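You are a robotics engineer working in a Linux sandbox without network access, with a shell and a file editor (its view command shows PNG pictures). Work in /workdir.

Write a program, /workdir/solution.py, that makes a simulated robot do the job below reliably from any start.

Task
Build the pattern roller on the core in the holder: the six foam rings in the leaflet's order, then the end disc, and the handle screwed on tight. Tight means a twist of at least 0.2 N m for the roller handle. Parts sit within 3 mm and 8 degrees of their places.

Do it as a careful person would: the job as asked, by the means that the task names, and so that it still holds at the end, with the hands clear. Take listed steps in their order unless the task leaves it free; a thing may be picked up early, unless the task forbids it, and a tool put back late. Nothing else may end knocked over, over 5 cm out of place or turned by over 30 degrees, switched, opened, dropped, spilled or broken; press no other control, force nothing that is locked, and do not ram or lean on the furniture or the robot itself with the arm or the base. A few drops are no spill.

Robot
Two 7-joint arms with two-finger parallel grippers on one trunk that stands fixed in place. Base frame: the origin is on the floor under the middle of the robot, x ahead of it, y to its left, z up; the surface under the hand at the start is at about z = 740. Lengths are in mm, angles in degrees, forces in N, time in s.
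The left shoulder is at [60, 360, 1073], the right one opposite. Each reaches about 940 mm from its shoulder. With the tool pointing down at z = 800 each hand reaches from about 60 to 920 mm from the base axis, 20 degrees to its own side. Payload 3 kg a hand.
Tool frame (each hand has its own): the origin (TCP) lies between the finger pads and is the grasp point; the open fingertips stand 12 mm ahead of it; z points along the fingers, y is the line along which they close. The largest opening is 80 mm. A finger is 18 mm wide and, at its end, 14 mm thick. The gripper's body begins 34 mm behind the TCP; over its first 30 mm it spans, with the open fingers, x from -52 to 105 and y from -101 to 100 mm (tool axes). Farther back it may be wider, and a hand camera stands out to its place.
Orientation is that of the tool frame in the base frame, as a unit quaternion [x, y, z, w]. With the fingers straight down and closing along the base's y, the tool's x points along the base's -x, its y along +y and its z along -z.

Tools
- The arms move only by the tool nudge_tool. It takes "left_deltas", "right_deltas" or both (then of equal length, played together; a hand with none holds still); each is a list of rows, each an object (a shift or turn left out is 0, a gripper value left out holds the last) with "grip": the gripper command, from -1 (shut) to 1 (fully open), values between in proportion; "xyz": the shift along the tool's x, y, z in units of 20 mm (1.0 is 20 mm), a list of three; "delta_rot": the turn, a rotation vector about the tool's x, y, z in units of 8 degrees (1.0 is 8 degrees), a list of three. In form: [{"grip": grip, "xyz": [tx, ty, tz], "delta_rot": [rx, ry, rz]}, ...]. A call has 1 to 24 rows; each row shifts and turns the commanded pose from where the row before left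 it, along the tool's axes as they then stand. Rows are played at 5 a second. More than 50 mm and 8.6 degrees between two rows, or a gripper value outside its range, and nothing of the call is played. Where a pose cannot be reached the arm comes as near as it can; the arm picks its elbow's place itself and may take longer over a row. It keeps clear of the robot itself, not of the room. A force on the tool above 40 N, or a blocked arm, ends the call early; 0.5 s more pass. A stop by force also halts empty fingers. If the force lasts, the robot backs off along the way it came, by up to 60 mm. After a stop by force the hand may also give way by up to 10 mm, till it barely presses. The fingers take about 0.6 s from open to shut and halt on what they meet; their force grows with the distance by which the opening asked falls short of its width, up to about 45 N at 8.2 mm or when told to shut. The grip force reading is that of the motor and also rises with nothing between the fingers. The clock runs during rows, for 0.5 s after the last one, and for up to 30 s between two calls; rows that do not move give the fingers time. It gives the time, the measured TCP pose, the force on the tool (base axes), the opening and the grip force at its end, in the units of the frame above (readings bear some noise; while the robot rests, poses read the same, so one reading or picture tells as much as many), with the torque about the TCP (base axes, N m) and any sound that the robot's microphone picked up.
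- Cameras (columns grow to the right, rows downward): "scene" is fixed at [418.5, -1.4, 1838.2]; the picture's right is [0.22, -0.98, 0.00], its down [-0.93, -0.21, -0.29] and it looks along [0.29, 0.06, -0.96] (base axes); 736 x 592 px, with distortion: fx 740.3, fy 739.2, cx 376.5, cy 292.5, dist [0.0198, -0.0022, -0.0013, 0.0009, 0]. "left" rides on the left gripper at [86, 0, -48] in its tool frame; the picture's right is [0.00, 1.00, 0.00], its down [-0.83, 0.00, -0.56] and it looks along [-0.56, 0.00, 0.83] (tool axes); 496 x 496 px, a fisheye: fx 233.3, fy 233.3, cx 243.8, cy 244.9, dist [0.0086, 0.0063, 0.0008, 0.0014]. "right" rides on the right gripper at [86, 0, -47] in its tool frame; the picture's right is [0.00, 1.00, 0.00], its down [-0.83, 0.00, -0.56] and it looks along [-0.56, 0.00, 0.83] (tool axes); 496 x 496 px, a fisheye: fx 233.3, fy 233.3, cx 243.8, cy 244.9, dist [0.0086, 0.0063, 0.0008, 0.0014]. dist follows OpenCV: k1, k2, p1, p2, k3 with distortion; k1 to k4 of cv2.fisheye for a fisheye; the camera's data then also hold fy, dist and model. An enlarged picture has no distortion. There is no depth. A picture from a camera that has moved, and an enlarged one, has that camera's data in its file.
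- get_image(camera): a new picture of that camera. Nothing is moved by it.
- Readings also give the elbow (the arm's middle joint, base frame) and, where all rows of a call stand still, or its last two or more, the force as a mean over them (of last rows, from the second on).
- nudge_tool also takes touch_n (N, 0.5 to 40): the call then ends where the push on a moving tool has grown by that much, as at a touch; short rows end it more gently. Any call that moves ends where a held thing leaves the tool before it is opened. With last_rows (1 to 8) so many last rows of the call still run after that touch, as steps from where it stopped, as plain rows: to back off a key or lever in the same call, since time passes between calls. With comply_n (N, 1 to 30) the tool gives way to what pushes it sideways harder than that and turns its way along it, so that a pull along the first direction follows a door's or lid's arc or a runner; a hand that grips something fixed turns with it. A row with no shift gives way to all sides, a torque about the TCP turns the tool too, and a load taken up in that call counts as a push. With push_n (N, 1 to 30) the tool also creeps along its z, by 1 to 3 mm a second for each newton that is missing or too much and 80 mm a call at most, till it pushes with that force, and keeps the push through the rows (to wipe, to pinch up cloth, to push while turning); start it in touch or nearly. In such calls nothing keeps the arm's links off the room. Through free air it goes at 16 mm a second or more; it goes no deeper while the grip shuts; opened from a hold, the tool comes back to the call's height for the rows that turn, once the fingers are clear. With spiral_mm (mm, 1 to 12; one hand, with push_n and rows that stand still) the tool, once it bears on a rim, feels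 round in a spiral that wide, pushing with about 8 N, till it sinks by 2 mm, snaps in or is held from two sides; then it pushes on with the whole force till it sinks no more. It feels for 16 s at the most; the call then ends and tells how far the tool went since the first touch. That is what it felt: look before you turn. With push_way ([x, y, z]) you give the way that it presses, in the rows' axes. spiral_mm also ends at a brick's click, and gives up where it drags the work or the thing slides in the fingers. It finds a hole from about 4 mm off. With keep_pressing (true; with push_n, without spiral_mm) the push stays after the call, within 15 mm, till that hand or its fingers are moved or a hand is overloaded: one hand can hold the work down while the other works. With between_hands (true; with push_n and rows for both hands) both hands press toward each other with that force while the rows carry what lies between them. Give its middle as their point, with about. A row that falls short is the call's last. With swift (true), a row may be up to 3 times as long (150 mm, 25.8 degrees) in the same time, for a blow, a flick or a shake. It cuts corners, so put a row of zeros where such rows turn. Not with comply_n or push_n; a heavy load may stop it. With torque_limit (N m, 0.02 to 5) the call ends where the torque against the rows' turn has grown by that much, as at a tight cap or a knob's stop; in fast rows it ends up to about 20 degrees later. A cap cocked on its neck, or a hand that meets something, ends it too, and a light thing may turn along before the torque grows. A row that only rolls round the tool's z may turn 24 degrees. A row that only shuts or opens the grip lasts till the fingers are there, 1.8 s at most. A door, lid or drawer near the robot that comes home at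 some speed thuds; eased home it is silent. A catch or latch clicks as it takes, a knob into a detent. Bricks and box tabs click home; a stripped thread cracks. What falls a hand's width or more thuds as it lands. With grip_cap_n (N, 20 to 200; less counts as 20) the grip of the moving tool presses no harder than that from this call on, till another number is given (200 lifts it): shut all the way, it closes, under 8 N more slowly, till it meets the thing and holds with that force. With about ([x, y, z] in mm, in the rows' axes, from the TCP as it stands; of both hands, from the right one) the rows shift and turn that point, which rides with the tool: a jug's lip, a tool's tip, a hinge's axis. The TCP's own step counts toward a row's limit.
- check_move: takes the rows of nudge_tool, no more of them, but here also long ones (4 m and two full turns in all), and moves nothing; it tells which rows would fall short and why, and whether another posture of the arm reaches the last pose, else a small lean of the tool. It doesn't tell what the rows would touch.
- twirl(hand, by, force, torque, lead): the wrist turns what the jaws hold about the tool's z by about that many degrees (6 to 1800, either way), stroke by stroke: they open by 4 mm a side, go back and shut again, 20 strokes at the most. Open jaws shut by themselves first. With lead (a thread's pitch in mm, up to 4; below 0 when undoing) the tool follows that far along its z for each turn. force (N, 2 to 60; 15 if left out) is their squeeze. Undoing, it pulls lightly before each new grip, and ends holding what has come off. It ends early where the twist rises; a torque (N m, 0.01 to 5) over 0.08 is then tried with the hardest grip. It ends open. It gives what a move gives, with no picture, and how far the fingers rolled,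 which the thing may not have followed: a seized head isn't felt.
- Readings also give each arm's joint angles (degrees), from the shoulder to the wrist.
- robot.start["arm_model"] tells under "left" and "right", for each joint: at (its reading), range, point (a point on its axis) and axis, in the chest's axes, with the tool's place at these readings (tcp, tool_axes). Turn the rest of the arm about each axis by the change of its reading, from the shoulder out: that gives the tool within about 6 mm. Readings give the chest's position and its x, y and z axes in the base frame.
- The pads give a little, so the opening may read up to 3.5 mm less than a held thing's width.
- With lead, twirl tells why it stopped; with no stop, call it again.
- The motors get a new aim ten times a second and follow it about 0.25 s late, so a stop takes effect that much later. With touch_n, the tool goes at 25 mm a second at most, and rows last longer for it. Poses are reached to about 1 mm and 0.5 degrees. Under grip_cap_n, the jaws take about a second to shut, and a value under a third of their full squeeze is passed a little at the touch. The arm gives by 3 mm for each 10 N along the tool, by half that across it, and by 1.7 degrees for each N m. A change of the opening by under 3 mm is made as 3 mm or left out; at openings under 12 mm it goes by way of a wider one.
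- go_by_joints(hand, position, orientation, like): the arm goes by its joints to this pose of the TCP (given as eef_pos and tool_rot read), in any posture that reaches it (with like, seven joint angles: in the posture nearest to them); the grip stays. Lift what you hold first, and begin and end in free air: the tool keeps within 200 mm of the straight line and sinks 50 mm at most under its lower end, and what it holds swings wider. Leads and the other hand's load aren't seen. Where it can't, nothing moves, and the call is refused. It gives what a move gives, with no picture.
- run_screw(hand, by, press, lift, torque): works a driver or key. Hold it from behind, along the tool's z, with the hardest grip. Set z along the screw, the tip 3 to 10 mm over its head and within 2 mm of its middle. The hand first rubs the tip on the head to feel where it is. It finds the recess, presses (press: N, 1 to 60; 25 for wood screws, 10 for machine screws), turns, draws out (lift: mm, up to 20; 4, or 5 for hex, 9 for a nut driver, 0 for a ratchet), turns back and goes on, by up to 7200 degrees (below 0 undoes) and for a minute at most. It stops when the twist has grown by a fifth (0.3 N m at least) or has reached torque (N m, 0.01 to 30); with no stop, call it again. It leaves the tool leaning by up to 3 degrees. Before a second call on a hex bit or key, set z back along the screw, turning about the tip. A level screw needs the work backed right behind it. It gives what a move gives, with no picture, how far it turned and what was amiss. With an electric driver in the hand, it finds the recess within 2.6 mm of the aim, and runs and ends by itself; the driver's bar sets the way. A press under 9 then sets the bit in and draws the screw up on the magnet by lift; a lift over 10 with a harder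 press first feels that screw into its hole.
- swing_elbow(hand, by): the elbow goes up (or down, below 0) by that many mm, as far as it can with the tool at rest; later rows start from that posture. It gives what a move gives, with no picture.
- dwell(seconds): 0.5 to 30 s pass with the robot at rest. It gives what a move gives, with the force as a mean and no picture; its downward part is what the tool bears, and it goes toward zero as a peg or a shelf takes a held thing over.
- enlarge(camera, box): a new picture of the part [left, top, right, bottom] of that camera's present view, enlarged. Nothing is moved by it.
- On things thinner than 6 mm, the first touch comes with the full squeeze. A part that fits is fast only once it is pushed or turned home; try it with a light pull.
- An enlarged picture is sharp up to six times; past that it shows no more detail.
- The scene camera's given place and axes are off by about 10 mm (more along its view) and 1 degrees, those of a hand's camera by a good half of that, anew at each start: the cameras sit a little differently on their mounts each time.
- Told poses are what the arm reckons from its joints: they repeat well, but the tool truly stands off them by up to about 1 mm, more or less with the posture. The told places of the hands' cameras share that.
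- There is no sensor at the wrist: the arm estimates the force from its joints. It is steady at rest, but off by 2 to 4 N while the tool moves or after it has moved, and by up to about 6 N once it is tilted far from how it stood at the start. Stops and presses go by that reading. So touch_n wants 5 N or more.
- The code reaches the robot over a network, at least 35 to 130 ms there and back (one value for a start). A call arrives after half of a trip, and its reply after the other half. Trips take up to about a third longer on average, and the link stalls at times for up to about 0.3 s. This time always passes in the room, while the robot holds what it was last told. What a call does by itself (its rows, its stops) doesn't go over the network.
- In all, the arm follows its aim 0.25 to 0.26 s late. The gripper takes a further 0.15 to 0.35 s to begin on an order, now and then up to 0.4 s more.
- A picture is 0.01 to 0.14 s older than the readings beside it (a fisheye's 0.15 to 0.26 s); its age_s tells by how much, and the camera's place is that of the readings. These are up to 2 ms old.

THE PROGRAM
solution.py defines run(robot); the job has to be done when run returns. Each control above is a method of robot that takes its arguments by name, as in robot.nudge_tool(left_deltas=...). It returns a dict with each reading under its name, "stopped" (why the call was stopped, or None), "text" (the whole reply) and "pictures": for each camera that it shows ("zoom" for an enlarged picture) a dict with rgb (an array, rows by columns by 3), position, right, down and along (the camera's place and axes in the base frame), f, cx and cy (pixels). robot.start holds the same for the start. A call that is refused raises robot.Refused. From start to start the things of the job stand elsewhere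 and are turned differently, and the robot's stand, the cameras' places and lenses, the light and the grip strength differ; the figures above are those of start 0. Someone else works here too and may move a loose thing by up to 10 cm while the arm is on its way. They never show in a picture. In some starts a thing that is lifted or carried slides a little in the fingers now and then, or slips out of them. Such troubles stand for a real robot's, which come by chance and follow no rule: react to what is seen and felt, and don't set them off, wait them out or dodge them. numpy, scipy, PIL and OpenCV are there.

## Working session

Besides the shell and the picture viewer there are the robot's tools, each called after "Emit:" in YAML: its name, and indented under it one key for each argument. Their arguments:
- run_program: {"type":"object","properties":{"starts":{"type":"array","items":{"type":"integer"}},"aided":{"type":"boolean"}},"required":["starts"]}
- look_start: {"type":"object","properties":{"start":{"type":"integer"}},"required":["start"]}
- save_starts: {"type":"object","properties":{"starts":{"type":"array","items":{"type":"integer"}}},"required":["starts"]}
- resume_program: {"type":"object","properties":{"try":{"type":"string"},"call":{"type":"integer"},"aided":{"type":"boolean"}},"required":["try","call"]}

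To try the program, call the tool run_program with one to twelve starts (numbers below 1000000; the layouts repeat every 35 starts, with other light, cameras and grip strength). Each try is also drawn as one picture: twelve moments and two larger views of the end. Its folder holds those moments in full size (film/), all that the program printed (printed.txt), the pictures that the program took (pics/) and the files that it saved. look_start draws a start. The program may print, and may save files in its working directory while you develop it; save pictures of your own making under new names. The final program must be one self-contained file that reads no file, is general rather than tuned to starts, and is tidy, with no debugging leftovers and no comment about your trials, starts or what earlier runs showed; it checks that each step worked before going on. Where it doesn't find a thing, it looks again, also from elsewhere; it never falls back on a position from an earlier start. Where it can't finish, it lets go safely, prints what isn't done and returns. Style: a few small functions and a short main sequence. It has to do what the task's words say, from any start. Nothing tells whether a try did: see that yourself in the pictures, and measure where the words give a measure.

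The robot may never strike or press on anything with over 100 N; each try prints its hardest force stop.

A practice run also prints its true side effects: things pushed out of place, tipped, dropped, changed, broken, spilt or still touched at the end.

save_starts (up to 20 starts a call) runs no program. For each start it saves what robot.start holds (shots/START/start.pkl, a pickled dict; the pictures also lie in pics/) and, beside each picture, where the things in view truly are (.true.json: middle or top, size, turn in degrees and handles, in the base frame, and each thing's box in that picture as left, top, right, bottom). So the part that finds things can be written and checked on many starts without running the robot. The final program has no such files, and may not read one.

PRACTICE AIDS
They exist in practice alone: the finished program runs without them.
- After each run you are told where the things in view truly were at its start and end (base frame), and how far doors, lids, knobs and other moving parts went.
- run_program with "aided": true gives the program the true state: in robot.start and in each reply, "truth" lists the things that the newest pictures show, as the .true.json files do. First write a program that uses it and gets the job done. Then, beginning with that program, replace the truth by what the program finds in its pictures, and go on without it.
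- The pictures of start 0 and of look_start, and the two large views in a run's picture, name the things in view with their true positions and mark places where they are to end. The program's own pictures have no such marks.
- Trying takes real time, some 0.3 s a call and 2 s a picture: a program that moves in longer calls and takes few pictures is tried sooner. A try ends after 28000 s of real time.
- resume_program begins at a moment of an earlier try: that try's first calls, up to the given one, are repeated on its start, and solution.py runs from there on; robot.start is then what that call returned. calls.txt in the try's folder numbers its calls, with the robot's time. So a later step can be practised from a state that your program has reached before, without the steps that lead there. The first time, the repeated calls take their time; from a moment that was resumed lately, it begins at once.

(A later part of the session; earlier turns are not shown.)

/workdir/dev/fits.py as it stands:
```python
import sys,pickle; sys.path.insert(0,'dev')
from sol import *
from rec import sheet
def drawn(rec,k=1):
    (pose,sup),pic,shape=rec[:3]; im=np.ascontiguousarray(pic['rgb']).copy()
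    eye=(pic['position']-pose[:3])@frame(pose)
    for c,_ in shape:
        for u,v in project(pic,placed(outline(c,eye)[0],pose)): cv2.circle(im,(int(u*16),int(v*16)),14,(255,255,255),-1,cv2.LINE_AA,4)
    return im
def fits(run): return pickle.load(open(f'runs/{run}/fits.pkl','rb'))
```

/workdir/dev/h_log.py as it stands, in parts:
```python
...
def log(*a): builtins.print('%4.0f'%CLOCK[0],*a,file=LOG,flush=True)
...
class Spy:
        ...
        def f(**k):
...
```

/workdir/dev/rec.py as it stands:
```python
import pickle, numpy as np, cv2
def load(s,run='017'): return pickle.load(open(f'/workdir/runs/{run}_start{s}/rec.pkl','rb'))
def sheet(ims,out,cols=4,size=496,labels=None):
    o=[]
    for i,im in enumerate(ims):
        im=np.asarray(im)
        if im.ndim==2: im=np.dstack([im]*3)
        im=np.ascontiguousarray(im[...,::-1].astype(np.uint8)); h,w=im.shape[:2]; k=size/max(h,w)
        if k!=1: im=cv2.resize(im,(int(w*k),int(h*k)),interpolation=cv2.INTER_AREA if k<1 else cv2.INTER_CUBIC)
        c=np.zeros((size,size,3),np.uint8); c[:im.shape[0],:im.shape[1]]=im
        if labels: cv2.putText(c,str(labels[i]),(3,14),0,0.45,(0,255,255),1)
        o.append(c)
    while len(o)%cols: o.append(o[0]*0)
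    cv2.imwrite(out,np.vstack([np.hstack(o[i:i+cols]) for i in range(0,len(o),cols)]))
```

```bash
cd /workdir; cp dev/sol.py dev/sol_v2.py; cat > dev/brief.sh <<'E'
#!/bin/bash
# brief.sh run [pattern]: the unusual lines of a log
for r in "$@"; do echo "== $r"; grep -v "seated .* True\|identify\|thread_on True\|approach .* ok\|plan . room \(1[0-9]\|2[0-9]\) .*put \[" /workdir/runs/$r/log.txt | cut -c1-200; done
E
chmod +x dev/brief.sh; awk '$1>170 && $1<400' runs/024_start12/log.txt | cut -c1-170; dev/brief.sh 024_start12 024_start29
```

```text
 172   plan l room 22 pick [781, 249, 754, 10, 0, 0] put [710, 99, 930, -15, 0, 0]
 174   approach yellow ring ok sup 0.90 err [-0.6  0.9  0.  -0.8]
 193   thread_on True [ 0.3 -0.4 -0.2  0.  -0.2 -0.1] gap 52.4
 201   seated yellow ring l True true z 873.0
 201   identify green ring l [791.9  75.5  -3.5   0. ] sup 0.85 err [-4.1 -5.5  0.  -1.5]
 201   identify green ring r [796.1  79.5  -0.8   0. ] sup 0.93 err [ 0.1 -1.5  0.   1.2]
 201   plan r room 13 pick [796, 35, 762, 0, -15, 5] put None
 222   plan r room 14 pick [797, 37, 762, 0, -15, 5] put None
 225   approach green ring ok sup 0.91 err [0.9 0.  0.  2.4]
 229     nudge_tool right {'touch_n': 8} -> TOUCH [797.2  37.7 767.2] F [ 1.1 -2.9 -1.1]
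 230   draw_out [-0.3  0.4  4.6 -0.   0.   0.3] gap 24.0
 239   identify green ring r [796.5  55.9   3.2   0. ] sup 0.93 err [-0.5 -2.1  0.   0.2]
 239   plan l room 10 pick [767, 23, 762, -222, -5, -5] put None
 260   plan l room 10 pick [767, 25, 762, -222, -5, -5] put None
 263   approach green ring ok sup 0.88 err [-0.8  0.2  0.   0.8]
 266     nudge_tool left {'touch_n': 8} -> TOUCH [768.   25.2 765.2] F [ 0.2 -2.1 -0.9]
 268   draw_out [ 1.4 -0.1  6.6 -0.2  0.1 -0.4] gap 24.4
 277   identify green ring r [792.7  38.3  -0.5   0. ] sup 0.93 err [-0.3 -1.7  0.   0.5]
 277   plan l room 19 pick [775, -2, 762, -24, -5, 5] put None
 297   plan l room 17 pick [776, 0, 762, -24, -5, 5] put None
 301   approach green ring ok sup 0.92 err [ 0.9  0.1  0.  -0.6]
 304     nudge_tool left {'touch_n': 8} -> TOUCH [776.7  -0.1 765.4] F [-0.1 -1.7  1.4]
 306   draw_out [ 0.7 -0.2  6.6 -0.2  0.   0.2] gap 24.2
 314   identify green ring r [781.7  22.6   3.3   0. ] sup 0.93 err [-0.3 -2.4  0.   0.3]
 314   plan r room 12 pick [781, 23, 755, -10, -10, 0] put [709, 99, 931, -14, -10, 0]
 333   plan r room 9 pick [783, 25, 755, -10, -10, 0] put [709, 99, 931, -14, -10, 0]
 336   approach green ring ok sup 0.91 err [ 1.2 -0.   0.   0.2]
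 352     nudge_tool right {'touch_n': 15} -> TOUCH [710.2  99.9 954. ] F [ 1.3 -0.2 -1.1]
 359     nudge_tool right {'push_n': 10, 'spiral_mm': 5} -> it sank and bears again, or is held from two sides [708.5  99.2 922.3] F [ 1.1 -1.7  0.4]
 359        ['the right tool went since the first touch: [-1.8, -1.0, -31.5]']
 359   thread_on True [-0.7 -0.1 -9.1  1.  -0.5  0.2] gap 52.2
 369   seated green ring l True true z 891.0
 369   identify blue ring l [567.9 254.4 -43.    0. ] sup 0.88 err [-2.1 -2.6  0.  -2. ]
 369   identify blue ring r [570.3 254.9 -40.6   0. ] sup 0.93 err [ 0.3 -2.1  0.   0.4]
 369   plan l room 22 pick [571, 255, 755, 10, 10, 0] put [710, 99, 931, -40, 10, 0]
 388   plan l room 22 pick [571, 258, 755, 10, 10, 0] put [710, 99, 931, -39, 10, 0]
 390   approach blue ring ok sup 0.89 err [ 0.   0.8  0.  -0.5]
== 024_start12
  55 core [709.7  99.2 740.   -0.9   0.    0. ] err [-0.3 -0.8 -0.9] supports [1.0, 1.0, 0.45, 0.68, 0.35, 0.78, 0.8, 0.88, 0.8, 0.82, 0.8, 0.85, 0.8] cam [array([11.1, -4.6, -7. ]), array([ 6.1,  1.8
 201   plan r room 13 pick [796, 35, 762, 0, -15, 5] put None
 222   plan r room 14 pick [797, 37, 762, 0, -15, 5] put None
 229     nudge_tool right {'touch_n': 8} -> TOUCH [797.2  37.7 767.2] F [ 1.1 -2.9 -1.1]
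 230   draw_out [-0.3  0.4  4.6 -0.   0.   0.3] gap 24.0
 239   plan l room 10 pick [767, 23, 762, -222, -5, -5] put None
 260   plan l room 10 pick [767, 25, 762, -222, -5, -5] put None
 266     nudge_tool left {'touch_n': 8} -> TOUCH [768.   25.2 765.2] F [ 0.2 -2.1 -0.9]
 268   draw_out [ 1.4 -0.1  6.6 -0.2  0.1 -0.4] gap 24.4
 277   plan l room 19 pick [775, -2, 762, -24, -5, 5] put None
 297   plan l room 17 pick [776, 0, 762, -24, -5, 5] put None
 304     nudge_tool left {'touch_n': 8} -> TOUCH [776.7  -0.1 765.4] F [-0.1 -1.7  1.4]
 306   draw_out [ 0.7 -0.2  6.6 -0.2  0.   0.2] gap 24.2
 333   plan r room 9 pick [783, 25, 755, -10, -10, 0] put [709, 99, 931, -14, -10, 0]
 352     nudge_tool right {'touch_n': 15} -> TOUCH [710.2  99.9 954. ] F [ 1.3 -0.2 -1.1]
 359     nudge_tool right {'push_n': 10, 'spiral_mm': 5} -> it sank and bears again, or is held from two sides [708.5  99.2 922.3] F [ 1.1 -1.7  0.4]
 359        ['the right tool went since the first touch: [-1.8, -1.0, -31.5]']
 459     nudge_tool right {'touch_n': 15} -> TOUCH [709.4  98.4 954.1] F [ 2.3 -1.1 -0.1]
 468     nudge_tool right {'push_n': 10, 'spiral_mm': 5} -> it sank and bears again, or is held from two sides [711.4  99.3 933.6] F [-0.3 -0.6  1.8]
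 468        ['the right tool went since the first touch: [1.9, 0.6, -20.4]']
 544   approach handle FAILED sup 0.47 err [-31.5  -0.7   0.    0.7]
 550   plan l room 9 pick [769, 187, 756, 25, 20, 0] put [506, -21, 756, -5, 20, 0]
 672     nudge_tool right {'touch_n': 8} -> TOUCH [376.7  46.6 802.5] F [-2.1 -2.1  0.3]
 799     twirl left {'by': 1800, 'force': 20, 'torque': 0.45, 'lead': 1.5} ->  [ 710.2   99.8 1006.2] F [ 1.1 -1.4 -0.3]
 799        ['fingers rolled: 1130.0', 'strokes: 7']
 844     twirl left {'by': 1800, 'force': 20, 'torque': 0.45, 'lead': 1.5} -> the twist at the wrist rose to the torque asked for [ 709.2   99.9 1006.3] F [ 0.2 -0.6  1.1]
 844        ['fingers rolled: 370.0', 'strokes: 5']
 850 swivel range ('left', array([-2., 24.])) ('right', array([-1.,  3.]))
 850 real 577 s
== 024_start29
  53 core [759.5  50.2 740.   -0.8   0.    0. ] err [-0.5  0.2 -0.8] supports [0.99, 1.0, 0.75, 0.75, 0.75, 0.53, 0.7, 0.85, 0.78, 0.85, 0.33, 0.4, 0.8] cam [array([-3.6,  2.7, -0.6]), array([-1.9,  5
 290   plan r room 11 pick [829, -32, 762, -12, -15, 5] put None
 309   plan r room 9 pick [834, -28, 762, -12, -15, 5] put None
 315     nudge_tool right {'touch_n': 8} -> TOUCH [833.6 -28.  759.5] F [ 1.  -0.1 -0.2]
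 316   draw_out [-0.3  0.1 -2.8  0.  -0.1 -0.3] gap 23.8
 325   plan l room 22 pick [816, 138, 762, -144, 0, 5] put None
 344   plan l room 22 pick [816, 138, 762, -144, 0, 5] put None
 350     nudge_tool left {'touch_n': 8} -> TOUCH [816.1 138.5 766.7] F [-0.3  1.9  3.7]
 352   draw_out [-0.1 -0.7  6.9  0.3  0.2  0.3] gap 24.1
 360   plan l room 22 pick [797, 149, 762, -132, 0, 5] put None
 379   plan l room 22 pick [796, 148, 766, -132, 0, 0] put None
 386     nudge_tool left {'touch_n': 8} -> TOUCH [797.7 148.5 770.6] F [ 2.3 -0.5  1. ]
 387   draw_out [ 0.4  0.3  4.3  0.4 -0.1 -0. ] gap 24.5
 396   plan l room 22 pick [792, 147, 762, -126, 0, 5] put None
 414   plan l room 22 pick [792, 147, 762, -126, 0, 5] put None
 421     nudge_tool left {'touch_n': 8} -> TOUCH [793.3 147.6 765.7] F [0.2 0.9 2.1]
 422   draw_out [ 1.  -0.4  6.5  0.  -0.4  0.6] gap 24.1
 676     nudge_tool left {'push_n': 10, 'spiral_mm': 5} -> it sank and bears again, or is held from two sides [ 761.9   45.9 1011. ] F [-0.3 -0.5  2.2]
 676        ['the left tool went since the first touch: [2.1, -3.3, -5.7]']
 762     twirl left {'by': 1800, 'force': 20, 'torque': 0.45, 'lead': 1.5} ->  [ 759.7   50.7 1005.8] F [-0.2 -0.5  0.9]
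 762        ['fingers rolled: 1120.0', 'strokes: 7']
 818     twirl left {'by': 1800, 'force': 20, 'torque': 0.45, 'lead': 1.5} -> the twist at the wrist rose to the torque asked for [ 759.6   50.4 1004.6] F [1.3 1.8 0.7]
 818        ['fingers rolled: 388.0', 'strokes: 6']
 826 swivel range ('left', array([-3., 26.])) ('right', array([-2.,  3.]))
 826 real 552 s
```

```bash
cd /workdir; awk '$1>285 && $1<480' runs/024_start29/log.txt | cut -c1-150; awk '$1>520 && $1<720' runs/024_start12/log.txt | cut -c1-150; python3 - <<'E'
import sys; sys.path.insert(0,'/workdir/dev')
from fits import *
F=[f for f in fits('024_start29') if f[5] in('approach',) and 285<f[7]<480]
G=[f for f in fits('024_start29') if f[5] in('measure_core',) and len(f[2][0][0])==8 and f[2][0][0][:,2].max()<10]
H=[f for f in fits('024_start12') if f[5] in('approach',) and 520<f[7]<560]
A=F[:5]+G[2:4]+H[:1]
sheet([drawn(f) for f in A],'tmp/a.png',4,400,['%d %.2f'%(f[7],f[0][1]) for f in A])
E
```

```text
 290   seated blue ring l True true z 909.0
 290   identify purple ring r [838.2  11.6  -0.3   0. ] sup 0.93 err [-1.8 -1.4  0.  -1.3]
 290   plan r room 11 pick [829, -32, 762, -12, -15, 5] put None
 309   plan r room 9 pick [834, -28, 762, -12, -15, 5] put None
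 311   approach purple ring ok sup 0.93 err [  0.7 -66.9   0.   -0.1]
 315     nudge_tool right {'touch_n': 8} -> TOUCH [833.6 -28.  759.5] F [ 1.  -0.1 -0.2]
 316   draw_out [-0.3  0.1 -2.8  0.  -0.1 -0.3] gap 23.8
 325   identify purple ring l [842.1 102.4   0.4   0. ] sup 0.93 err [-0.9 -0.6  0.   0.4]
 325   identify purple ring r [840.7 100.5  -1.    0. ] sup 0.82 err [-2.3 -2.5  0.  -1. ]
 325   plan l room 22 pick [816, 138, 762, -144, 0, 5] put None
 344   plan l room 22 pick [816, 138, 762, -144, 0, 5] put None
 347   approach purple ring ok sup 0.93 err [-1.1 -0.4  0.  -0.8]
 350     nudge_tool left {'touch_n': 8} -> TOUCH [816.1 138.5 766.7] F [-0.3  1.9  3.7]
 352   draw_out [-0.1 -0.7  6.9  0.3  0.2  0.3] gap 24.1
 360   identify purple ring l [829.3 119.1  -0.8   0. ] sup 0.95 err [-0.7  0.1  0.   0.2]
 360   plan l room 22 pick [797, 149, 762, -132, 0, 5] put None
 379   plan l room 22 pick [796, 148, 766, -132, 0, 0] put None
 382   approach purple ring ok sup 0.91 err [-0.9 -0.2  0.  -0.3]
 386     nudge_tool left {'touch_n': 8} -> TOUCH [797.7 148.5 770.6] F [ 2.3 -0.5  1. ]
 387   draw_out [ 0.4  0.3  4.3  0.4 -0.1 -0. ] gap 24.5
 396   identify purple ring l [827.8 121.2  -0.8   0. ] sup 0.93 err [-0.2 -0.8  0.   0.2]
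 396   plan l room 22 pick [792, 147, 762, -126, 0, 5] put None
 414   plan l room 22 pick [792, 147, 762, -126, 0, 5] put None
 417   approach purple ring ok sup 0.92 err [-0.5 -0.8  0.  -0.4]
 421     nudge_tool left {'touch_n': 8} -> TOUCH [793.3 147.6 765.7] F [0.2 0.9 2.1]
 422   draw_out [ 1.  -0.4  6.5  0.  -0.4  0.6] gap 24.1
 430   identify purple ring l [805.4 138.3  -5.4   0. ] sup 0.93 err [-0.6  0.3  0.  -1.4]
 430   plan l room 16 pick [805, 138, 754, -90, 0, 0] put [759, 50, 932, 5, 0, 0]
 449   plan l room 16 pick [805, 139, 754, -90, 0, 0] put [759, 50, 932, 4, 0, 0]
 451   approach purple ring ok sup 0.90 err [-0.7  0.6  0.  -0.3]
 470   thread_on True [ 0.3  0.2  0.7  0.2 -0.3  0.1] gap 52.0
 478   seated purple ring l True true z 927.0
 478   identify end disc l [527.6 -75.5  42.    0. ] sup 0.91 err [-2.4  4.5  0.  -1. ]
 478   identify end disc r [529.1 -79.2 -46.9   0. ] sup 0.97 err [-0.9  0.8  0.   0.1]
 478   plan l room 22 pick [529, -79, 754, 0, 0, 0] put [759, 50, 950, -44, 0, 0]
 524   seated end disc l True true z 941.0
 524   identify handle l [676.3 177.7 179.1 -90. ] sup 1.00 err [-3.7 -4.3  0.  -0.9]
 524   identify handle r [679.4 179.8  -0.1 -90. ] sup 0.90 err [ -0.6  -2.2   0.  179.9]
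 524   plan l room 19 pick [654, 178, 756, -26, 0, 0] put [523, -21, 756, 5, 0, 0]
 544   approach handle FAILED sup 0.47 err [-31.5  -0.7   0.    0.7]
 550   identify handle l [745.6 186.2 180.  -90. ] sup 1.00 err [-3.4 -4.8  0.   1. ]
 550   plan l room 9 pick [769, 187, 756, 25, 20, 0] put [506, -21, 756, -5, 20, 0]
 569   plan l room 13 pick [772, 192, 756, 26, 20, 0] put [506, -21, 756, -5, 20, 0]
 572   approach handle ok sup 1.00 err [0.  0.7 0.  1.7]
 606   identify handle l [471.  -19.5  -6.  -90. ] sup 1.00 err [ -6.   -3.5   0.  180. ]
 606   identify handle r [476.8 -16.   -5.9 -90. ] sup 1.00 err [  -0.2   -0.     0.  -179.9]
 606   plan r room 22 pick [493, -22, 756, -6, 10, 0] put [374, 69, 756, 90, 10, 0]
 625   plan r room 22 pick [500, -18, 756, 174, -20, 0] put [377, 46, 798, 0, 70, 0]
 646   approach handle ok sup 1.00 err [  -0.     0.1    0.  -179.9]
 672     nudge_tool right {'touch_n': 8} -> TOUCH [376.7  46.6 802.5] F [-2.1 -2.1  0.3]
 681   identify handle l [369.2  45.1   0.7   0. ] sup 1.00 err [-4.8 -0.9  0.  -0.3]
 681   identify handle r [374.3  46.6  -0.    0. ] sup 1.00 err [ 0.3  0.6  0.  -1. ]
 681   plan l room 13 pick [369, 45, 800, 10, 0, 0] put [710, 99, 1011, 8, 0, 0]
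 699   plan l room 13 pick [374, 47, 800, 10, 0, 0] put [710, 99, 1011, 10, 0, 0]
 701   approach handle ok sup 1.00 err [-0.3  0.5  0.  -2.3]
 716   thread_on True [ 0.5  0.  -0.7 -0.   0.1  0.1] gap 29.0
```

```bash
cd /workdir; wc dev/sol.py
```

```text
  706  4123 32984 dev/sol.py
```

```bash
cd /workdir; sed -n 1,420p dev/sol.py
```

```text
"""Builds the pattern roller: six foam rings and the end disc on the core, the handle screwed on.

A pose is [x, y, z, yaw, pitch, roll] in the base frame (mm, degrees). Unturned, a part stands
as it will on the core, and a hand points down with its camera on the side toward the robot.
"""
import itertools
from collections import namedtuple

import cv2
import numpy as np
from scipy import ndimage
from scipy.linalg import null_space
from scipy.spatial import ConvexHull
from scipy.spatial.distance import cdist
from scipy.spatial.transform import Rotation

TABLE, TRAVEL = 740., 1080.
SHOULDER = {'left': np.array([60., 360, 1073]), 'right': np.array([60., -360, 1073])}
TIGHT = .45         # N m asked of the wrist, well over the 0.2 needed
TRIES = 12          # rounds of looking and handling for one part
UP, HOVER = np.array([0., 0, 1]), np.array([0., 0, 60, 0, 0, 0])
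TO_TOOL = np.diag([-1., 1, -1])
RANDOM = np.random.default_rng(0)


class Stuck(Exception):
    """The job cannot go on."""


# ---------------------------------------------------------------- geometry

def unit(vectors):
    return vectors / np.linalg.norm(vectors, axis=-1, keepdims=True)


def frame(poses):
    return Rotation.from_euler('ZYX', np.asarray(poses)[..., 3:], degrees=True).as_matrix()


def placed(points, poses):
    return points @ np.swapaxes(frame(poses), -1, -2) + poses[..., None, :3]


def at_height(pose, z):
    return np.r_[pose[:2], z, pose[3:]]


def moved_with(hand, part, goal):
    """Where a hand that holds a part comes to be when the part goes to the goal."""
    offset = frame(goal) @ ((hand[:3] - part[:3]) @ frame(part))
    return np.concatenate([goal[..., :3] + offset, hand[3:] + goal[..., 3:] - part[3:]], axis=-1)


def steps_between(start, end, step):
    count = max(np.linalg.norm((end - start)[:3]) / step, np.linalg.norm((end - start)[3:]) / 7.5)
    return np.linspace(start, end, 2 + int(count))[1:]


def bearing(vector):
    return np.degrees(np.arctan2(vector[1], vector[0]))


def box(xs, ys, zs):
    return np.array(list(itertools.product(xs, ys, zs)), float)


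def prism(sides, radius, *heights):
    angles = (np.arange(sides) + .5) * 2 * np.pi / sides
    return np.array([(radius * np.cos(a), radius * np.sin(a), z) for a in angles for z in heights])


def balls(radius, corner, *edges):
    """Rows of [x, y, z, radius] that fill what the edges span from the corner."""
    points = np.array([corner], float)
    for edge in np.array(edges, float):
        shares = np.linspace(0, 1, 2 + int(np.linalg.norm(edge) / radius))
        points = (points[:, None] + shares[:, None] * edge).reshape(-1, 3)
    return np.c_[points, np.full(len(points), radius)]


def placed_balls(body, pose):
    return np.c_[placed(body[:, :3], pose), body[:, 3]]


# ---------------------------------------------------------------- the things

# A colour is the logarithm of red, green and blue, less their mean.
COLOURS = {'teal': (-.21, .11, .11), 'pale': (.02, .01, -.03), 'wood': (.26, .05, -.3),
           'red': (.69, -.33, -.36), 'orange': (.65, -.04, -.6), 'yellow': (.48, .32, -.78),
           'green': (-.23, .4, -.16), 'blue': (-.44, -.04, .5), 'purple': (.02, -.32, .31)}
DARK = np.full(3, -1 / 3)

# A shape is a list of convex solids: their corners, and how they stand out from what lies around.
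Part = namedtuple('Part', 'name colour shape width height seat')


def tint(colour):
    return unit(np.subtract(COLOURS[colour], COLOURS['teal']))


def holed_part(name, colour, radius, height, seat):
    top, hole = height / 2, DARK - tint(colour) / 2
    shape = [(prism(24, radius, -top, top), tint(colour)),
             (prism(4, 13.1, top), hole), (prism(4, 12, top - 1), hole)]
    return Part(name, colour, shape, 2 * radius + 1, height, seat)


LEAFLET_ORDER = ('red', 'orange', 'yellow', 'green', 'blue', 'purple')
RINGS = [holed_part(f'{colour} ring', colour, 24.3, 18, 837 + 18 * level)
         for level, colour in enumerate(LEAFLET_ORDER)]
DISC = holed_part('end disc', 'wood', 23.3, 10, 941)
HANDLE = Part('handle', 'wood', [(np.vstack([prism(6, 15, -33, 33), prism(6, 13, -35, 35)]),
                                  tint('wood'))], 28, 70, 981)
PLATE = [(box((-40, 40), (-55, 55), (0, 7)), tint('wood'))]
SHAFT = [(box((-8, 8), (-8, 8), (140, 201)), tint('wood'))]
PADS = [(np.vstack([box((-9, 9), (40.3 * side, 48.8 * side), (4.9, -8.8)),
                    box((-5.5, 5.5), (40.3 * side, 48.8 * side), (-11.8,))]), DARK)
        for side in (-1, 1)]

# The arm is made of rounded boxes: their middle, their half sizes, and a radius added all round.
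HAND = np.array([(0, 0, 71, 12, 93, 29, 8), (36, 0, 62, 12, 12, 14, 4), (-92, 0, 65, 14, 16, 16, 3),
                 (-50, 0, 92, 24, 10, 12, 6), (0, 45, 130, 26, 33, 8, 12), (0, 0, 195, 0, 0, 58, 45)])
WRIST = np.array([(44, 0, 0, 44, 0, 0, 48), (0, -38, 0, 0, 38, 0, 48)])
FOREARM = np.array([(-130, -38, 0, 130, 38, 0, 48)])
LEAFLET = balls(14, (12, -206, 0), (130, 0, 256), (0, 412, 0))


def core_body(core, filled):
    """Holder and core, with parts on it up to the height filled."""
    return placed_balls(np.vstack([
        balls(8, (-33, -48, 0), (66, 0, 0), (0, 96, 0)), balls(33, (0, 0, 5), (0, 0, 35)),
        balls(27, (0, 0, 50), (0, 0, filled - TABLE - 62)), balls(10, (0, 0, 90), (0, 0, 104)),
        balls(5, (0, 0, 205), (0, 0, 8))]), core)


# ---------------------------------------------------------------- seeing

CELL = 4.
GRID = box(np.arange(150, 1250, CELL), np.arange(-850, 850, CELL), [TABLE]).reshape(275, -1, 3)


def project(picture, points):
    axes = np.array([picture[name] for name in ('right', 'down', 'along')])
    local = (points - picture['position']) @ axes.T
    off_axis = np.hypot(local[..., 0], local[..., 1]) + 1e-9
    angle = np.arctan2(off_axis, local[..., 2])
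    if picture.get('model') == 'fisheye':
        bent = angle * np.polyval([*picture['dist'][::-1], 1], angle ** 2)
    else:
        bent = np.tan(np.minimum(angle, 1.5))
    focal = picture['f'], picture.get('fy', picture['f'])
    return local[..., :2] * (bent / off_axis)[..., None] * focal + (picture['cx'], picture['cy'])


def sample(picture, image, points):
    """What the image shows at a two-dimensional array of points in the room."""
    return cv2.remap(image, np.float32(project(picture, points)), None, cv2.INTER_LINEAR)


def logged(picture):
    return np.log(cv2.GaussianBlur(np.float32(picture['rgb']), (0, 0), .7) + 10)


def colour_maps(picture, points):
    """For each colour, which of the points show it."""
    seen = sample(picture, logged(picture), points)
    offsets = (seen - seen.mean(-1, keepdims=True))[..., None, :] - list(COLOURS.values())
    nearest = np.linalg.norm(offsets, axis=-1).argmin(-1)
    return {colour: nearest == index for index, colour in enumerate(COLOURS)}


def outline(corners, eye, count=40):
    """Points around a convex solid as seen from the eye, and the directions into it."""
    rays = corners - eye
    middle = rays.mean(0)
    rim = corners[ConvexHull(rays @ null_space([middle]) / (rays @ middle)[:, None]).vertices]
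    edges = np.roll(rim, -1, 0) - rim
    ends = np.r_[0, np.cumsum(np.linalg.norm(edges, axis=1))]
    steps = np.interp((np.arange(count) + .5) / count, ends / ends[-1], range(len(ends)))
    points = rim[steps.astype(int)] + steps[:, None] % 1 * edges[steps.astype(int)]
    normals = unit(np.cross(edges[steps.astype(int)], points - eye))
    return np.stack([points, normals * np.sign(normals @ middle)[:, None]])


def fit(picture, shape, pose, spread):
    """Searches around the pose for the one that lays the shape's outline on the picture's edges.

    Gives that pose and the share of the outline that the picture bears out.
    """
    image, scatter = logged(picture), np.diag(np.square(spread))
    tints = np.repeat([solid_tint for _, solid_tint in shape], 40, axis=0)
    pixel = np.linalg.norm(pose[:3] - picture['position']) / picture['f']
    for width in np.geomspace(max(*spread[:3], 3), 1.2 * pixel, 20):
        poses = np.vstack([pose, RANDOM.multivariate_normal(pose, scatter, 200)])
        eye = (picture['position'] - pose[:3]) @ frame(pose)
        points, inward = np.hstack([outline(corners, eye) for corners, _ in shape])
        inner, outer = (sample(picture, image, placed(points + side * inward, poses))
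                        for side in (width, -width))
        contrast = ((inner - outer) * tints).sum(-1)
        best = poses[np.argsort(np.arcsinh(10 * contrast).sum(1))[-25:]]
        pose, scatter = best.mean(0), .3 * scatter + np.cov(best.T)
    return pose, np.mean(contrast[0] > .06)


def blobs(picture, core):
    """Colour and place of every small thing that the picture shows on the table."""
    covered = np.zeros(picture['rgb'].shape[:2], np.float32)
    for corners in (box((-46, 46), (-61, 61), (0, 12)), prism(12, 36, 0, 215)):
        rim = cv2.convexHull(np.int32(project(picture, placed(corners, core))))
        cv2.fillConvexPoly(covered, rim, 1)
    points = GRID + 10 * UP
    maps, clear = colour_maps(picture, points), sample(picture, covered, points) < .5
    for colour in ('wood', *LEAFLET_ORDER):
        labels, count = ndimage.label(ndimage.uniform_filter(1. * (maps[colour] & clear), 6) > .5)
        for blob in (labels == label for label in range(1, count + 1)):
            if 300 < blob.sum() * CELL ** 2 < 7000:
                around = ndimage.binary_dilation(blob, iterations=8) & ~blob & clear
                if maps['teal'][around].mean() > .3:
                    yield colour, points[blob].mean(0)


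def leaflet_pose(bare):
    """The leaflet's foot cuts a square notch, 420 mm wide, into the bare table."""
    offsets = box(*[np.arange(-70, 71) * CELL] * 2, [0])
    scores = []
    for yaw in range(0, 360, 2):
        back, side, _ = (offsets @ frame([0, 0, 0, yaw, 0, 0])).T
        inside, near = ((-rim < back) & (back < 150) & (abs(side) < 210 + rim) for rim in (0, 30))
        kernel = (near & ~inside) / np.sum(near & ~inside) - inside / np.sum(inside)
        match = cv2.filter2D(np.float32(bare), -1, kernel.reshape(141, 141),
                             borderType=cv2.BORDER_CONSTANT)
        scores.append((match.max(), *GRID.reshape(-1, 3)[match.argmax()], yaw, 0, 0))
    return np.array(max(scores)[1:])


def core_guess(pictures):
    """The spot over which the pictures show wood all the way up."""
    votes = sum(1 * colour_maps(picture, GRID + height * UP)['wood']
                for picture in pictures for height in range(0, 200, 20))
    return np.r_[GRID.reshape(-1, 3)[ndimage.uniform_filter(1. * votes, 3).argmax()], 0, 0, 0]


# ---------------------------------------------------------------- the arms

Posture = namedtuple('Posture', 'reach joints wrist wrist_axes forearm_axes')


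def posture(side, poses):
    """How the arm stands at each of the hand poses when its elbow is up."""
    shoulder, hand, outward = SHOULDER[side], frame(poses), np.sign(SHOULDER[side][1])
    wrist = top = poses[:, :3] + 207 * hand[..., 2]
    for share in (1, .5, .5, .5, .5, .5):
        span, level = np.linalg.norm(wrist - shoulder, axis=1), unit((wrist - shoulder) * [1, 1, 0])
        at_shoulder, at_wrist = (np.arccos(np.minimum(1, (span ** 2 + sign * (393 ** 2 - 327 ** 2))
                                                      / (2 * link * span))) for sign, link in ((-1, 327), (1, 393)))
        drop = np.arcsin((shoulder - wrist)[:, 2] / span)
        upper, slope = drop - at_shoulder + 1.32, drop + at_wrist + .21
        forearm = level * np.cos(slope)[:, None] - UP * np.sin(slope)[:, None]
        hinge = np.cross(hand[..., 2], forearm)
        ahead = np.cross(unit(hinge), hand[..., 2])
        wrist = wrist + share * (top - 88 * ahead - wrist)
    heading, across = bearing(level.T), np.cross(level, hinge)[:, 2]
    twist = -bearing(np.einsum('ni,nij->jn', ahead, hand)) * outward
    twist += 360 * np.round(((poses[:, 3] - heading) * outward - twist) / 360)
    roll = np.arctan2(-hinge[:, 2] / np.cos(slope), across) * outward
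    bend = np.arccos(-np.sum(forearm * hand[..., 2], axis=1))
    joints = np.c_[-heading * outward, np.degrees([upper, 0 * upper, slope - upper + 1.57, roll, bend]).T, twist]
    reach = np.min([717 - span, span - 330, twist + 203, 113 - twist, 40 * across - 6], axis=0)
    return Posture(reach, joints, wrist, *(np.stack([x, unit(hinge), np.cross(x, unit(hinge))], axis=-1)
                                           for x in (ahead, forearm)))


class Arm:
    """One arm with its fingers and its camera."""

    def __init__(self, robot, side):
        self.robot, self.side = robot, side
        self.camera_shift, self.camera_turn = np.zeros(3), np.eye(3)
        self.note(robot.start)

    def note(self, reply):
        self.stopped, self.gap = reply['stopped'], reply[f'{self.side}_finger_gap']
        axes = Rotation.from_quat(reply[f'{self.side}_tool_rot']).as_matrix() @ TO_TOOL
        angles = Rotation.from_matrix(axes).as_euler('ZYX', degrees=True)
        joints = reply[f'{self.side}_joint angles']
        wound = (joints[6] - joints[0]) * np.sign(SHOULDER[self.side][1])
        angles[0] += 360 * round((wound - angles[0]) / 360)
        self.pose = np.r_[reply[f'{self.side}_eef_pos'], angles]

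    def nudge(self, rows, **options):
        self.note(self.robot.nudge_tool(**{f'{self.side}_deltas': rows}, **options))

    def move(self, *poses, step=45, **options):
        """Goes straight from pose to pose, and tells whether it got there."""
        way = [self.pose]
        for pose in (*poses, poses[-1]):
            way.extend(steps_between(way[-1], pose, step))
        for first in range(0, len(way) - 1, 20):
            leg = np.array(way[first:first + 21])
            axes = frame(leg) @ TO_TOOL
            turns = Rotation.from_matrix(axes[:-1].swapaxes(1, 2) @ axes[1:]).as_rotvec(degrees=True)
            self.nudge([{'xyz': list(shift @ tool / 20), 'delta_rot': list(turn / 8)}
                        for shift, tool, turn in zip(np.diff(leg[:, :3], axis=0), axes, turns)],
                       **options)
            if self.stopped or np.linalg.norm(self.pose - leg[-1]) > 15:
                return False
        return True

    def feel(self, *poses, force=8):
        """Goes slowly along the poses or to a touch, and tells whether it came near the last."""
        self.move(*poses, step=20, touch_n=force)
        return np.linalg.norm((self.pose - poses[-1])[:3]) < 3.5

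    def high_over(self, pose):
        """The pose lifted above all things, and drawn in where that is out of reach."""
        pose = at_height(pose, max(pose[2], TRAVEL))
        for _ in range(12):
            if posture(self.side, pose[None]).reach < 4 and pose[0] > 550:
                pose[:2] += 5 * unit(SHOULDER[self.side][:2] - pose[:2])
        return pose

    def swing(self, pose):
        """Goes by the joints, to a posture with the elbow up and so well away from the room."""
        self.note(self.robot.go_by_joints(
            hand=self.side, position=list(pose[:3]), like=list(posture(self.side, pose[None]).joints[0]),
            orientation=list(Rotation.from_matrix(frame(pose) @ TO_TOOL).as_quat())))
        return not self.stopped

    def travel(self, pose):
        """Goes up, across above all things and down again, and tells whether it got there."""
        leaving, arriving = (at_height(p, max(p[2], 940)) for p in (self.pose, pose))
        return (self.move(leaving, self.high_over(leaving)) and self.swing(self.high_over(pose))
                and self.feel(arriving, pose))

    def lookout(self, number=0):
        mirror = np.sign(SHOULDER[self.side][1])
        return LOOKOUTS[number] * [1, mirror, 1, mirror, 1, 1]

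    def go_to_lookout(self, number=0):
        pose = self.lookout(number)
        if np.linalg.norm(self.pose - pose) > 15 and not any(self.travel(pose) for _ in range(3)):
            raise Stuck(f'the {self.side} arm is blocked')
        if self.gap < 78:
            self.jaws(80)

    def jaws(self, gap):
        self.nudge([{'grip': gap / 40 - 1}])

    def holds(self, part):
        return abs(self.gap - part.width) < 7

    def look(self, point=None, radius=0):
        """The camera's whole picture, or an enlarged one of what lies around a point."""
        picture = self.corrected(self.robot.get_image(camera=self.side)['pictures'][self.side])
        if point is None:
            return picture
        half = 1.1 * picture['f'] * radius / np.linalg.norm(point[:3] - picture['position'])
        half, middle = np.clip(half, 30, 150), project(picture, point[:3])
        middle = np.clip(middle, half, picture['rgb'].shape[0] - 1 - half)
        area = [int(edge) for edge in (*middle - half, *middle + half)]
        return self.corrected(self.robot.enlarge(camera=self.side, box=area)['pictures']['zoom'])

    def corrected(self, picture):
        tcp, axes = self.pose[:3], frame(self.pose)
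        turn = axes @ self.camera_turn @ axes.T
        return dict(picture, position=tcp + turn @ (picture['position'] - tcp - axes @ self.camera_shift),
                    **{name: turn @ picture[name] for name in ('right', 'down', 'along')})

    def calibrate(self):
        """Finds how the camera truly sits from where it sees the open finger pads."""
        self.jaws(80)
        for number in range(len(LOOKOUTS)):
            seen, support = fit(self.look(), PADS, self.pose, (6, 6, 6, .7, 0, .7))
            if support > .85:
                self.camera_shift = (seen - self.pose)[:3] @ frame(self.pose)
                self.camera_turn = frame(seen).T @ frame(self.pose)
                return
            self.go_to_lookout(number)
        raise Stuck(f'the {self.side} camera does not show its fingers')

    def aim_camera(self, core):
        """Corrects the camera's tilt, which the pads hardly show, by where it sees the holder."""
        picture = self.look(core, 90)
        seen, support = fit(picture, PLATE, core, (10, 10, 0, 2, 0, 0))
        eye, tcp, axes = picture['position'], self.pose[:3], frame(self.pose)
        sighted = eye + unit(seen[:3] - eye) * np.linalg.norm(core[:3] - eye)
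        if support > .55:
            turn = Rotation.align_vectors((core[:3] - tcp) @ axes, (sighted - tcp) @ axes)[0]
            self.camera_turn = turn.as_matrix() @ self.camera_turn


# ---------------------------------------------------------------- finding things

LOOKOUTS = np.array([[450., 400, 1160, -40, -20, 0], [640, 330, 1120, -60, -5, 0],
                     [420, 240, 1150, 0, -12, 0], [560, 480, 1150, -110, -12, 0]])
Scene = namedtuple('Scene', 'pose obstacles spots')


def find_core(arms):
    for number in range(len(LOOKOUTS)):
        for arm in arms:
            arm.go_to_lookout(number)
        guess = core_guess([arm.look() for arm in arms])
        arm = nearest_arm(arms, guess)
        picture = arm.look(guess, 90)
        core, support = max((fit(picture, PLATE, guess + [0, 0, 0, yaw, 0, 0], (8, 8, 0, 25, 0, 0))
                             for yaw in (-60, 0, 60)), key=lambda found: found[1])
        for arm in arms:
            arm.go_to_lookout()
        if support > .55 and (core := measure_core(nearest_arm(arms, core), core)) is not None:
            return core
    raise Stuck('the core was not found')


def measure_core(arm, core):
    """Looks at the core from four sides, so that what the camera has wrong cancels out."""
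    shifts, outward = [], np.sign(SHOULDER[arm.side][1])
    for twist in (90, 0, -90, -180):
        yaw = bearing(core[:3] - SHOULDER[arm.side]) + twist * outward
        if arm.travel(np.r_[core[:2], 1020, yaw, 0, 0]):
```

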